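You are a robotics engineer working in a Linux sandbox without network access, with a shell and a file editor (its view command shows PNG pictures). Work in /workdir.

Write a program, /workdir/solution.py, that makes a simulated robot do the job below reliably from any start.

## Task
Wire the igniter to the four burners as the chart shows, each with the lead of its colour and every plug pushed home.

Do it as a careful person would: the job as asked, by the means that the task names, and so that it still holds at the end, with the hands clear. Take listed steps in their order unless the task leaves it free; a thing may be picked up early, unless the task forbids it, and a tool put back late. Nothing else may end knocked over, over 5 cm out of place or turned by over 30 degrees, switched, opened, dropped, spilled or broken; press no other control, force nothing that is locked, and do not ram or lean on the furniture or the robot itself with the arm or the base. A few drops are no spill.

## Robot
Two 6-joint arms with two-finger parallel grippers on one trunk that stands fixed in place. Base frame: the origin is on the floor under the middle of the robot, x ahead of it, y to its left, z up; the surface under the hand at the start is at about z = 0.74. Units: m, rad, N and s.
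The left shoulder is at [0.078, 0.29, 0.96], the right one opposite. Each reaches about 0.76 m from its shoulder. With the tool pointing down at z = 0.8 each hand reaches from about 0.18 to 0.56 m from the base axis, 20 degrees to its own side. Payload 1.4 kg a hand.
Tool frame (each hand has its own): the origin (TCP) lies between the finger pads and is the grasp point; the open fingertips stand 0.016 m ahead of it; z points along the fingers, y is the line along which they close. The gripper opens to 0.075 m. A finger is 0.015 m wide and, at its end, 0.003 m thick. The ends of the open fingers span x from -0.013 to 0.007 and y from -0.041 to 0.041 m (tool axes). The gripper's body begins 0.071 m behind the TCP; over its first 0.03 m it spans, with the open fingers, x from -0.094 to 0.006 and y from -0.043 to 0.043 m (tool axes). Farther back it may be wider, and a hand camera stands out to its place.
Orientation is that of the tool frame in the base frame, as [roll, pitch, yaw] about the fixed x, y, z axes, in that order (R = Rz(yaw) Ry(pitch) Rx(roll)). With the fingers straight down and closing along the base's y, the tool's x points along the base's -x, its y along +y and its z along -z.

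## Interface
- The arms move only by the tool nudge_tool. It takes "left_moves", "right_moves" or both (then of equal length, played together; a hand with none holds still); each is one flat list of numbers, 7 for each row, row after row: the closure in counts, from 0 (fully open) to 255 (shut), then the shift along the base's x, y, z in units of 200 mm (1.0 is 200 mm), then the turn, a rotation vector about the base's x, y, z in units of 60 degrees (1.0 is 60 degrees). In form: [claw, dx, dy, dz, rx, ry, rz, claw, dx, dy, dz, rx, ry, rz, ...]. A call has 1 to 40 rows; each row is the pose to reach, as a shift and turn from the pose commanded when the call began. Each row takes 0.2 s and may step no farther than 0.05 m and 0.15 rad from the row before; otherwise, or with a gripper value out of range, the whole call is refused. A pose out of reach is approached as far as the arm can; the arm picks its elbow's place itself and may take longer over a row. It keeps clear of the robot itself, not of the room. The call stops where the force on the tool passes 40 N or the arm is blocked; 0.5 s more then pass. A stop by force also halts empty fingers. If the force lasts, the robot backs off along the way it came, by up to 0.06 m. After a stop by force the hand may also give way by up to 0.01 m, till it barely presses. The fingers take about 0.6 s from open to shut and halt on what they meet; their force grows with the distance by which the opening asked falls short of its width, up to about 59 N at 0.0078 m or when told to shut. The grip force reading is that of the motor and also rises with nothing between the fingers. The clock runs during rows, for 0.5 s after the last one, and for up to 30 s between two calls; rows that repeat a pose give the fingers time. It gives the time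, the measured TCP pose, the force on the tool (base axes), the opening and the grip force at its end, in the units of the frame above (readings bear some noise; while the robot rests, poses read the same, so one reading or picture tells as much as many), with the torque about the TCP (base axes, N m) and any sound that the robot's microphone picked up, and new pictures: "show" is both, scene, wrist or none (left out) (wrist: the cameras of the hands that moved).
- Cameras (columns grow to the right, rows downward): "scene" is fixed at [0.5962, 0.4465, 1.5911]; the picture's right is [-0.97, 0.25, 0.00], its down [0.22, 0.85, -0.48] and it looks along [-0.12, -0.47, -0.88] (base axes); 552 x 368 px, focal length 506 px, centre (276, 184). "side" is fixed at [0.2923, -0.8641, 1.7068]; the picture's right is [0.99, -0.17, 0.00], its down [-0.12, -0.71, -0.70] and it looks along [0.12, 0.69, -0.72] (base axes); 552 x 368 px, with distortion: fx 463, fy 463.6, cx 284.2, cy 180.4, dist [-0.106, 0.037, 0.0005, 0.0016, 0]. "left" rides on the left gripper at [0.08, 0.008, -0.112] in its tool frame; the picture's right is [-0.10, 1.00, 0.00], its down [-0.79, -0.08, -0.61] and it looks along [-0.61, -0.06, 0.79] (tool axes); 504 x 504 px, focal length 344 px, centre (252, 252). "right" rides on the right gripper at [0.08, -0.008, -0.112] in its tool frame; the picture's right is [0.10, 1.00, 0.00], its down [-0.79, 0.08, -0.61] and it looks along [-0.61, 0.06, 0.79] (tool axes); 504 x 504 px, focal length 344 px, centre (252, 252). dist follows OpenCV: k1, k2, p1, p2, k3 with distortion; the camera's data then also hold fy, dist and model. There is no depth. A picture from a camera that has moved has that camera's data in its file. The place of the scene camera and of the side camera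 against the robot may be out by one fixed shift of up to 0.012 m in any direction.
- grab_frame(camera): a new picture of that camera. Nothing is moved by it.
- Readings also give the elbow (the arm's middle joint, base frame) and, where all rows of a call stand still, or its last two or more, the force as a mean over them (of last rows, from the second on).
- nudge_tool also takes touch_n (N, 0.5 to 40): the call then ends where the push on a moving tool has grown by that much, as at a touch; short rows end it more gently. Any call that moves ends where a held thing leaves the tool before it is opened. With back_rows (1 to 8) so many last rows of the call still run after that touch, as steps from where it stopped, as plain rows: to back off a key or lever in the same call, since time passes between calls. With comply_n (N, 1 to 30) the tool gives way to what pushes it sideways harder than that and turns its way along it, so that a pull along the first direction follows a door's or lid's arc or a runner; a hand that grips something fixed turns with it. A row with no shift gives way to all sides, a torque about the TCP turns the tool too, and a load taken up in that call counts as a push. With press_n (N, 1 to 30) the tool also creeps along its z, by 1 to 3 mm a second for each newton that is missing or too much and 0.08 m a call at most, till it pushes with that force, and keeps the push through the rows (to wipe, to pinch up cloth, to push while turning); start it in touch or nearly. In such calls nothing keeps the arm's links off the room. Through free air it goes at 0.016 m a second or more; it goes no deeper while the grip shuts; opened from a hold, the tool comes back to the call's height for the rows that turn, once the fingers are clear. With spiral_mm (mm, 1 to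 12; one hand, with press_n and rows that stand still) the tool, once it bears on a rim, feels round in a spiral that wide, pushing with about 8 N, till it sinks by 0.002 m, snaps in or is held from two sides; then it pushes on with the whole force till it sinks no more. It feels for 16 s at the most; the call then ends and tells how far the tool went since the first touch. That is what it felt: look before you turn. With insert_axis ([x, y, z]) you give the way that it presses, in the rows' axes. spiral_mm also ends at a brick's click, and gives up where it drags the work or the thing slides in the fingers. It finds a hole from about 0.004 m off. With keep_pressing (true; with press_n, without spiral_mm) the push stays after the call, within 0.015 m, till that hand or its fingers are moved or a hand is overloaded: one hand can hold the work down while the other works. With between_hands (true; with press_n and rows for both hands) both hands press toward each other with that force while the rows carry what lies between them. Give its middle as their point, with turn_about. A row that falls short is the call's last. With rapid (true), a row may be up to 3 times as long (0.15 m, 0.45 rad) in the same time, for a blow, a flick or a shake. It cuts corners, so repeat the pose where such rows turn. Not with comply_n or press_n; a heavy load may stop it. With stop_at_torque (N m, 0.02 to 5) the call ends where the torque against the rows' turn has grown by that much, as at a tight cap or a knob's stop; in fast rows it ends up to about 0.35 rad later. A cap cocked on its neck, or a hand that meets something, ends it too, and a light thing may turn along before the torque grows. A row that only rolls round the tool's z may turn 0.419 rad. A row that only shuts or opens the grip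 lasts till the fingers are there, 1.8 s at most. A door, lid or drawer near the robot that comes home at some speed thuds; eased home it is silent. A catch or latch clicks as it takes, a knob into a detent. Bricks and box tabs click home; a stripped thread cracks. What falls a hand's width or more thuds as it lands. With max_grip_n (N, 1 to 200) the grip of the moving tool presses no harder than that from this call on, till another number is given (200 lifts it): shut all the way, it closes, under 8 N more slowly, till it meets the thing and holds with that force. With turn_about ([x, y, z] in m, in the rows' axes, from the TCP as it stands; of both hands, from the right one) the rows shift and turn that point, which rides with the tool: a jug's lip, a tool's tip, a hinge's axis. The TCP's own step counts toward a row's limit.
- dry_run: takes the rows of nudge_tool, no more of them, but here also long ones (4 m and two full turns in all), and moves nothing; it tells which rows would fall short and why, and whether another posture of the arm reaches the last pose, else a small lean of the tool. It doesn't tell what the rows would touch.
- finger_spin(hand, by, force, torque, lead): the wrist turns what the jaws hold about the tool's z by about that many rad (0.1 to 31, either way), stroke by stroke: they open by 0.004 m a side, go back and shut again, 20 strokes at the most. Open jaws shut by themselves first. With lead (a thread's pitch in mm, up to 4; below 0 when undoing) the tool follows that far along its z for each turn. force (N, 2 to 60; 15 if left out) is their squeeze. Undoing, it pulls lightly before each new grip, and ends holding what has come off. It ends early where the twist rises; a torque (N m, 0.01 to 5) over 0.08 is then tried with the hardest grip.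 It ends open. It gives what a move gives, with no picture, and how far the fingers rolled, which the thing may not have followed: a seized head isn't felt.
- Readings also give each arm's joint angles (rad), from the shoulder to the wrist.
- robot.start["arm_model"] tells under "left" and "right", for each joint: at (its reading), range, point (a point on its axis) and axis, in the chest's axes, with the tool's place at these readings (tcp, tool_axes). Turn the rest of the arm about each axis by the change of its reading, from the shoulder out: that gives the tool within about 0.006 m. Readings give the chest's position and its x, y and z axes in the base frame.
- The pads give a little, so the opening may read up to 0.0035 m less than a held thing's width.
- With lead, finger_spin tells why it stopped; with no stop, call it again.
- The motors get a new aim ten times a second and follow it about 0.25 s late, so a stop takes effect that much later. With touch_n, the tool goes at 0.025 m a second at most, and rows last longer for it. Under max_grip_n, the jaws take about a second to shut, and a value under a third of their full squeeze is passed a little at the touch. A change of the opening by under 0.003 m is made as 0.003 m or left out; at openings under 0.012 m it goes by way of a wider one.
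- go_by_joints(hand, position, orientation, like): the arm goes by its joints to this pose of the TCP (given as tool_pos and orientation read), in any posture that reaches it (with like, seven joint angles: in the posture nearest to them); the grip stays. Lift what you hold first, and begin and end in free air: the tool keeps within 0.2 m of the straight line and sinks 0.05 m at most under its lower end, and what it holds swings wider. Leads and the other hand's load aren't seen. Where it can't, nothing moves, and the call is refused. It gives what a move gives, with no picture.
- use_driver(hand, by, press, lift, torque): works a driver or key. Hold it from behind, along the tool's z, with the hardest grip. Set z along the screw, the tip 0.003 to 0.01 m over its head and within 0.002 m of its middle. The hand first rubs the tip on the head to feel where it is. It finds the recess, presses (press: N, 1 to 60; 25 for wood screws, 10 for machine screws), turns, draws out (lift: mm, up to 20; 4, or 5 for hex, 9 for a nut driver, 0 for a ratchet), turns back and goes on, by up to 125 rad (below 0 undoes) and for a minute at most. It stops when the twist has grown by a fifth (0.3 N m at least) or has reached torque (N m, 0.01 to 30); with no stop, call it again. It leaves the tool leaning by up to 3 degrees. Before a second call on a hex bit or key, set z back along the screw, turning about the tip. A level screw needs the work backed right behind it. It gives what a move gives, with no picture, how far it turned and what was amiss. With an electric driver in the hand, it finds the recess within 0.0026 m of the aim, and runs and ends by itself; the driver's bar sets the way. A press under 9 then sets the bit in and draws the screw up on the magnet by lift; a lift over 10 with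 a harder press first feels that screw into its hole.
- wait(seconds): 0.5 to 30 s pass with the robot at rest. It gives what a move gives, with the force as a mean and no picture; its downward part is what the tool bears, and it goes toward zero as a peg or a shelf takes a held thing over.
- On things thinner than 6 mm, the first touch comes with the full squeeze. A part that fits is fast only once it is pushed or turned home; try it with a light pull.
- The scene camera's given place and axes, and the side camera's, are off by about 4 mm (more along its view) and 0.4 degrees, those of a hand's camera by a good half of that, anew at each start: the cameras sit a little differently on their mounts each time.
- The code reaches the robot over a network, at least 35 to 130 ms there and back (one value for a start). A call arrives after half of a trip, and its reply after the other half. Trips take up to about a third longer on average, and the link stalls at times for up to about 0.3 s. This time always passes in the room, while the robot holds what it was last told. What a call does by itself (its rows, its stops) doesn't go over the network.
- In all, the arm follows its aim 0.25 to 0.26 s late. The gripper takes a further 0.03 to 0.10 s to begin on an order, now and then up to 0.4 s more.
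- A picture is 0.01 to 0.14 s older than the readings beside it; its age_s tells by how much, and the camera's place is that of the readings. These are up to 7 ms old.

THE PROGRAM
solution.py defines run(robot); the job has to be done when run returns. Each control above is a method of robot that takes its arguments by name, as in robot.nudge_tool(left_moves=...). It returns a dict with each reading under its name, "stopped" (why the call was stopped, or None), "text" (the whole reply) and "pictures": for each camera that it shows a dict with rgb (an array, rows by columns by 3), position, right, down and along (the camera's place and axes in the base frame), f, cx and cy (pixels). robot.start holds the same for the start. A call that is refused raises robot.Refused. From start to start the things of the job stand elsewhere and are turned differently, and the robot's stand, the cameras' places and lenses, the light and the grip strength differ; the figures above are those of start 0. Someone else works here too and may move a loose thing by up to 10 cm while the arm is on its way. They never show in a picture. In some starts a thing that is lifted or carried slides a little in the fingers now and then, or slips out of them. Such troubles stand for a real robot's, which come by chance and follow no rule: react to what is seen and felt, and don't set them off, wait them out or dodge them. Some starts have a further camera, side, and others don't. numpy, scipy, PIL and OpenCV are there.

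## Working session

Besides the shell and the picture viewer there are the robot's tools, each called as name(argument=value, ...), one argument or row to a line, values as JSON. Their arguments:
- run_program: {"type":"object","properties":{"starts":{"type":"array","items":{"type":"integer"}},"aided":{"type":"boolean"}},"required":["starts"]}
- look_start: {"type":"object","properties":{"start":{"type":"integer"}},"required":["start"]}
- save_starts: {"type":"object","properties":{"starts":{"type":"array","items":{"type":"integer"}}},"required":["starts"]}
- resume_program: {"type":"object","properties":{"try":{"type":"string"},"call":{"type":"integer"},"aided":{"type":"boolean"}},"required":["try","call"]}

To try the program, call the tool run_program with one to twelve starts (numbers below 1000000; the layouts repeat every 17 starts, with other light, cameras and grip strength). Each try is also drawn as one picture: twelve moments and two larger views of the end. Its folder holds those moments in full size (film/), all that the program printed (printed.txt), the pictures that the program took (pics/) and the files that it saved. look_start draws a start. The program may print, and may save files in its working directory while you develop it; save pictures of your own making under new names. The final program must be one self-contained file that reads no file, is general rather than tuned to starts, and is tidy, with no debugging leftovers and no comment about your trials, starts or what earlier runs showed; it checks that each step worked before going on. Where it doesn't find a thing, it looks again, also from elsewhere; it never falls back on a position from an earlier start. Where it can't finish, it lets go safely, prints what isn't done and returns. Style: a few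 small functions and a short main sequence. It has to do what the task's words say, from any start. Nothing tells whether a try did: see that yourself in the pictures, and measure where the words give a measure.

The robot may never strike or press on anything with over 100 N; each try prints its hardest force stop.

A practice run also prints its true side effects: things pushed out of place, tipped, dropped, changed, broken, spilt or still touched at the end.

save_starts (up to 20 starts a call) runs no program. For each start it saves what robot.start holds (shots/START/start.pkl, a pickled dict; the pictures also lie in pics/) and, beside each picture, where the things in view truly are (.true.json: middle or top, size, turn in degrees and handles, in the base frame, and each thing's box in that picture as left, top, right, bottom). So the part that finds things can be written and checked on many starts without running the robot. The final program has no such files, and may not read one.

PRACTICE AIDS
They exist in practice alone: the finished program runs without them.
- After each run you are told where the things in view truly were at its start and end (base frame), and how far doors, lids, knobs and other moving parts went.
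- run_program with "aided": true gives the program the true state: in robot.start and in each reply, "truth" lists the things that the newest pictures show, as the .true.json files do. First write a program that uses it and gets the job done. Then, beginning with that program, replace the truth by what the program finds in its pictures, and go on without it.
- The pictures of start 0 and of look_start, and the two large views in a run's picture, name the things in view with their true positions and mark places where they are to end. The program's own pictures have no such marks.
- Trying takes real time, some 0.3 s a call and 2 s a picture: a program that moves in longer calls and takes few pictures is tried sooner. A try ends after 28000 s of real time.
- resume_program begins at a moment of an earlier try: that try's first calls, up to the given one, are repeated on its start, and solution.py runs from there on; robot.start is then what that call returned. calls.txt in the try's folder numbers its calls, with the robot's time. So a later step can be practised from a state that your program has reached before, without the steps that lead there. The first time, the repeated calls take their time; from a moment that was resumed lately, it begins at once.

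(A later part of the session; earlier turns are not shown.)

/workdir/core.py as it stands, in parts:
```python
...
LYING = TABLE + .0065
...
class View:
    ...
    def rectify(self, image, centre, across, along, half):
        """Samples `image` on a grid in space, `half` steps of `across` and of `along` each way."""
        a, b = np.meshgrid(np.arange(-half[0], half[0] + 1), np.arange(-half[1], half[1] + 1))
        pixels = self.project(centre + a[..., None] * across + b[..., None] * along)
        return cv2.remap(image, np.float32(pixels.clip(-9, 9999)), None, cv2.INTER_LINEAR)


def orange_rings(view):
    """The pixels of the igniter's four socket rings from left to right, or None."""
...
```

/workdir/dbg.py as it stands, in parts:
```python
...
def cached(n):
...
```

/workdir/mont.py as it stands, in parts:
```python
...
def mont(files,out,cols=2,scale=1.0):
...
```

View /workdir/v/a.png

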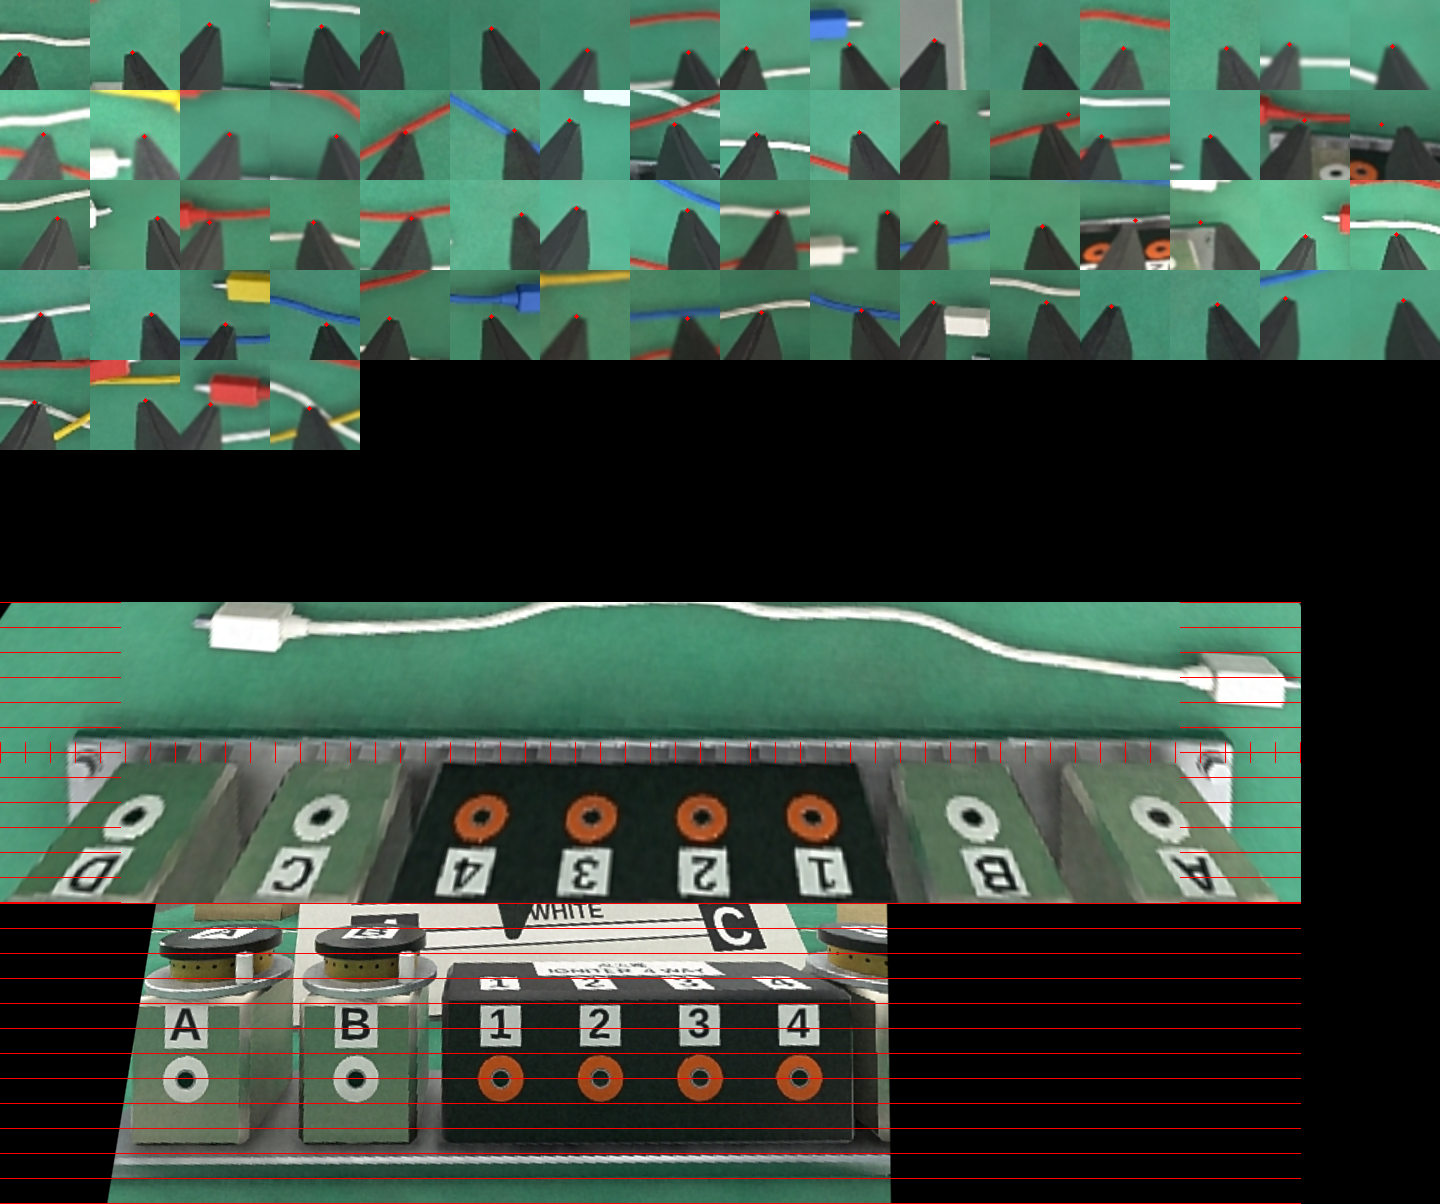

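View /workdir/start0/pics/000_scene.png

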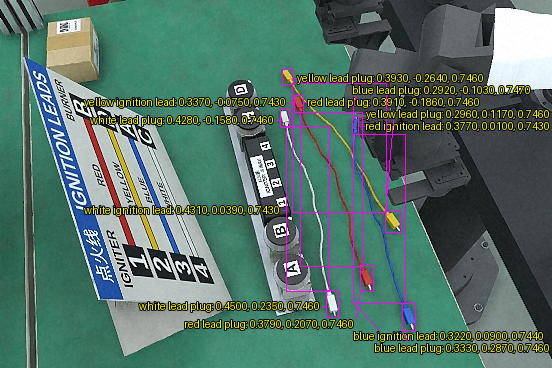

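```bash
cd /workdir && cat t4.py exp3.py exp1.py mont.py; ls runs shots; cat shots/0/pics/*scene.true.json | head -c 3000
```

```text
from dbg import *
from core import *
P=[];ims=[]
for n in range(17):
  for a in cached(n):
    pic=a.robot.start['pictures'][a.side]; a.model=a.USUAL.copy(); v=View(a,pic); T=a.pose(v.q)
    rgb=cv2.GaussianBlur(v.rgb,(0,0),.6); mat=np.median(rgb[v.masks['mat']][:,1])
    dark=rgb.max(2)<.66*mat; px=[]
    for s in(-1,1):
        u,w=v.project(carry(T,[.004,s*.0385,.018])).astype(int)
        _,lab,stats,_=cv2.connectedComponentsWithStats(np.uint8(dark[w-22:w+23,u-22:u+23]))
        k=1+stats[1:,4].argmax(); r,c=np.nonzero(lab==k); top=r<r.min()+3
        px.append([c[top].mean()+u-22,r.min()+w-22.5]); 
        im=cv2.resize(v.rgb[w-22:w+23,u-22:u+23,::-1],None,fx=2,fy=2); cv2.circle(im,(int(c[top].mean()*2),r.min()*2),2,(0,0,255),-1); ims.append(im)
    d=v.ray(np.array(px))@T[:3,:3]; o=a.mount[:3,3]
    A=np.c_[-d[0],d[1]]; t=np.linalg.lstsq(A,[0,a.width()+.002,0],rcond=None)[0]
    P.append(o+(d[0]*t[0]+d[1]*t[1])/2)
P=np.array(P)*1e3; print(P.round(1).T); print(np.median(P,0),P.std(0))
mont(ims,'v/a.png',16)
a=cached(0)[0]; v=a.all[0]; v.camera=a.camera(v.q)
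im=v.rectify(v.rgb,np.array([0,0,TABLE+.005]),Y*.0004,X*.0004,(650,150))[...,::-1].copy()
for k in range(0,1301,25): cv2.line(im,(k,140),(k,160),(0,0,255))
for k in range(0,301,25): cv2.line(im,(0,k),(120,k),(0,0,255));cv2.line(im,(1180,k),(1300,k),(0,0,255))
v=a.all[4];v.camera=a.camera(v.q)
im2=v.rectify(v.rgb,np.array([0,0,0.01]),-Y*.0004,-Z*.0004,(650,150))[...,::-1].copy()
for k in range(0,301,25): cv2.line(im2,(0,k),(1300,k),(0,0,255))
cv2.imwrite('v/b.png',np.vstack([im,im2]))
mont(['v/a.png','v/b.png'],'v/a.png',1)
from core import *
from dbg import *
import exp2
from exp2 import truth
TIP=np.array([.023,0,0])
def rep(L,hold,err,tag):
    p=np.linalg.inv(err)@L.pose()@hold
    log(tag,'tip',(carry(p,TIP)*1e3).round(1),desc(p),'F',L.reply.get('left_mean force',L.reply['left_wrist_force']),'w',L.width()); truth('red')
def pushed(L,q,hold,F):
    return q+L.torques(q,frame(turn=Z*L.model[3])[:3,:3]@F,carry(hold,TIP))/L.STIFFNESS
def prep(robot):
    L,R,hold,v4,v5=exp2.main(robot)
    nom=np.linalg.inv(exp2.grasp_pose(np.eye(4),40)); ims=[]
    v=v5; S=SOCKETS[2]
    for d in (.012,.004):
        p,a=fit_plug([v],'red',L.pose(v.q)@nom,[.003,.003,.003,.02,.05,.02]); hold=np.linalg.inv(L.pose(v.q))@p
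        err,n=local_error(v); log(desc(np.linalg.inv(nom)@hold),a,n,err[:3,3]); ims.append(crop(v,p,extra=carry(err,SOCKETS)))
        L.go(err@frame(S-TIP-X*d)@np.linalg.inv(hold),settle=12); v=L.look(); rep(L,hold,err,'pre')
    p,a=fit_plug([v],'red',L.pose(v.q)@nom,[.003,.003,.003,.02,.05,.02]); hold=np.linalg.inv(L.pose(v.q))@p
    err,n=local_error(v); log(desc(np.linalg.inv(nom)@hold),a,n,err[:3,3]); ims.append(crop(v,p,extra=carry(err,SOCKETS)))
    rep(L,hold,err,'pre')
    return L,hold,err,S,ims
def main(robot):
    L,hold,err,S,ims=prep(robot)
    for d,F in [(0,0),(.003,0),(.006,0),(.01,0),(.01,3),(.01,6),(.01,9),(.01,12),(.01,15)]:
        q=pushed(L,L.angles(err@frame(S-TIP+X*d)@np.linalg.inv(hold),L.command),hold,X*F)
        L.play(L.line(L.command,q,.004)+L.dither(q,8),show='wrist'); rep(L,hold,err,f'{d} {F}')
        v=View(L,L.reply['pictures']['left']); ims.append(crop(v,L.pose()@hold,extra=carry(err,SOCKETS)))
        if L.reply['stopped']: break
    for d,F in [(.01,0),(.005,0),(.01,-3)]:
        q=pushed(L,L.angles(err@frame(S-TIP+X*d)@np.linalg.inv(hold),L.command),hold,X*F)
        L.play(L.line(L.command,q,.01)+L.dither(q,8)); rep(L,hold,err,f'{d} {F}')
    mont(ims,'dbg.png',4)
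from core import *
def learn(arm):
    s=1 if arm.side=='left' else -1
    poses=[hand_pose([-.17,0,.23],0,20),hand_pose([-.08,0,.10],0,25),hand_pose([-.09,.08*s,.11],-45*s,25),hand_pose([-.09,-.06*s,.11],40*s,25),hand_pose([-.1,.1*s,.06],0,42)]
    for i,p in enumerate(poses):
        if arm.angles(p,arm.command) is None: log('unreachable',i); continue
        arm.go(p,255); v=arm.look(); o=orange_rings(v)
        if o is not None: log('orange',arm.calibrate(v,SOCKETS[2:6],o))
        m=match_rings(v)
        if len(m[0]): log(arm.side,i,len(m[0]),np.abs(v.project(m[0])-m[1]).max(),arm.calibrate(v,*m),arm.model)
def main(robot):
    L,R=Arm(robot,'left'),Arm(robot,'right')
    R.go(hand_pose([-.25,-.35,.23]))
    learn(L)
    L.go(hand_pose([-.15,.2,.15],0,30))
    return L,R
import sys,cv2,numpy as np
def mont(files,out,cols=2,scale=1.0):
    ims=[cv2.imread(f) if isinstance(f,str) else f for f in files]
    ims=[cv2.resize(i,None,fx=scale,fy=scale,interpolation=cv2.INTER_CUBIC if scale>1 else cv2.INTER_AREA) for i in ims]
    h=max(i.shape[0] for i in ims); w=max(i.shape[1] for i in ims)
    rows=(len(ims)+cols-1)//cols
    M=np.zeros((rows*h,cols*w,3),np.uint8)
    for k,i in enumerate(ims):
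        M[k//cols*h:k//cols*h+i.shape[0],k%cols*w:k%cols*w+i.shape[1]]=i
    cv2.imwrite(out,M)
if __name__=='__main__':
    mont(sys.argv[4:],sys.argv[1],int(sys.argv[2]),float(sys.argv[3]))
runs:
002_start0
003_start0
003_start9
004_start0
005_start0
006_start0
007_start0
007_start26
008_start0
009_start0
010_start0
011_start0
012_start0
013_start0
014_start0
015_start0
015_start1
015_start2
015_start3
015_start4
015_start5
015_start6
015_start7
015_start8
016_start10
016_start11
016_start12
016_start13
016_start14
016_start15
016_start16
016_start9
017_start9

shots:
0
1
10
11
12
13
14
15
16
2
3
4
5
6
7
8
9
{"time_s": 0.0, "things": [{"name": "red ignition lead", "centre": [0.377, 0.01, 0.743], "corners": [[0.38, 0.186, 0.746], [0.39, -0.166, 0.746], [0.39, -0.166, 0.746], [0.38, 0.186, 0.746]], "top_z": 0.746, "box": [300, 112, 362, 266]}, {"name": "red lead plug", "centre": [0.379, 0.207, 0.746], "size": [0.013, 0.013, 0.046], "yaw": 2.0, "tilt": 90, "foot_top_z": [0.74, 0.753], "box": [360, 265, 373, 291]}, {"name": "red lead plug", "centre": [0.391, -0.186, 0.746], "size": [0.013, 0.013, 0.046], "yaw": -178.0, "tilt": 90, "foot_top_z": [0.74, 0.753], "box": [294, 95, 303, 112]}, {"name": "yellow ignition lead", "centre": [0.337, -0.075, 0.743], "corners": [[0.301, 0.097, 0.746], [0.389, -0.244, 0.746], [0.389, -0.244, 0.746], [0.301, 0.097, 0.746]], "top_z": 0.746, "box": [292, 83, 386, 212]}, {"name": "yellow lead plug", "centre": [0.296, 0.117, 0.746], "size": [0.013, 0.013, 0.046], "yaw": 13.0, "tilt": 90, "foot_top_z": [0.74, 0.753], "box": [385, 211, 401, 232]}, {"name": "yellow lead plug", "centre": [0.393, -0.264, 0.746], "size": [0.013, 0.013, 0.046], "yaw": -166.0, "tilt": 90, "foot_top_z": [0.74, 0.753], "box": [282, 69, 293, 84]}, {"name": "blue ignition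 lead", "centre": [0.322, 0.09, 0.744], "corners": [[0.3, -0.084, 0.748], [0.3, -0.084, 0.748], [0.332, 0.266, 0.746], [0.332, 0.266, 0.746]], "top_z": 0.748, "box": [353, 134, 405, 303]}, {"name": "blue lead plug", "centre": [0.333, 0.287, 0.746], "size": [0.013, 0.013, 0.046], "yaw": -2.0, "tilt": 90, "foot_top_z": [0.74, 0.753], "box": [402, 303, 415, 330]}, {"name": "blue lead plug", "centre": [0.292, -0.103, 0.747], "size": [0.013, 0.013, 0.046], "yaw": 156.0, "tilt": 88, "foot_top_z": [0.74, 0.754], "box": [352, 116, 358, 134]}, {"name": "white ignition lead", "centre": [0.431, 0.039, 0.743], "corners": [[0.429, -0.137, 0.746], [0.429, -0.137, 0.746], [0.449, 0.214, 0.746], [0.449, 0.214, 0.746]], "top_z": 0.746, "box": [286, 126, 329, 291]}, {"name": "white lead plug", "centre": [0.45, 0.235, 0.746], "size": [0.013, 0.013, 0.046], "yaw": -3.0, "tilt": 90, "foot_top_z": [0.74, 0.753], "box": [326, 290, 338, 317]}, {"name": "white lead plug", "centre": [0.428, -0.158, 0.746], "size": [0.013, 0.013, 0.046], "yaw": 177.0, "tilt": 90, "foot_top_z": [0.74, 0.753], "box": [280, 109, 289, 127]}]}
```

```bash
cd /workdir && cat > t1.py <<'E'
from dbg import *
from core import *
ims=[]
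for n in range(17):
    L,R=cached(n); out=[]
    for a in (L,R):
        v=a.all[-1]
        out.append(v.rectify(v.rgb,np.array([-.1,0,LYING]),-Y*.0016,-X*.0016,(235,100))[...,::-1])
    im=np.hstack([out[0][:,:235],out[1][:,235:]]).copy(); cv2.putText(im,str(n),(3,15),0,.5,(0,0,255),2)
    ims.append(im)
mont(ims,'v/a.png',3)
E
python t1.py
```

```text
(no output)
```

View /workdir/v/a.png

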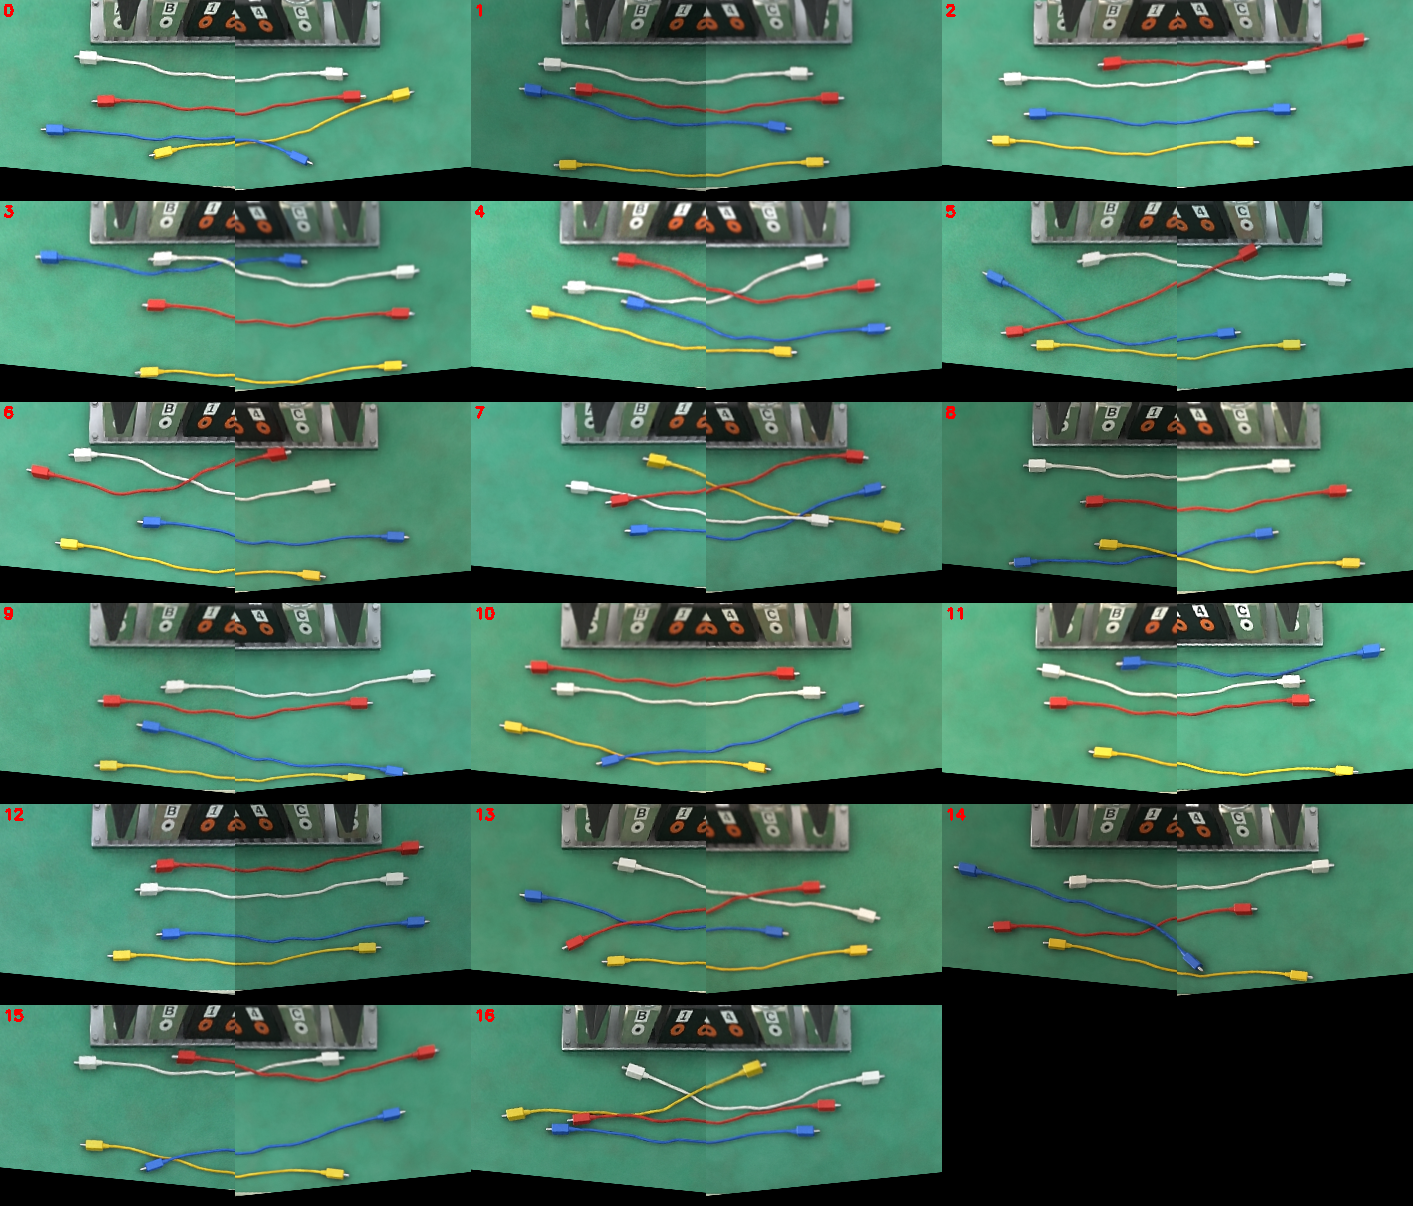

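```bash
cd /workdir && cat > t1.py <<'E'
from dbg import *
from core import *
ims=[];bad=[]
for n in range(17):
    for a in cached(n):
        for i,v in enumerate(a.all[:-2]):
            if orange_rings(v) is None: bad.append(cv2.putText(v.rgb[:360,:,::-1].copy(),f'{n}{a.side}{i}',(3,15),0,.5,(0,0,255),2))
        if n in(0,5,13,14) and a.side=='left': ims.append(a.all[-2].rgb[...,::-1])
print(len(bad))
mont(ims,'v/a.png',4,.7);mont(bad[:8],'v/b.png',4,.7);mont(['v/a.png','v/b.png'],'v/a.png',1)
E
python t1.py
```

```text
7
```

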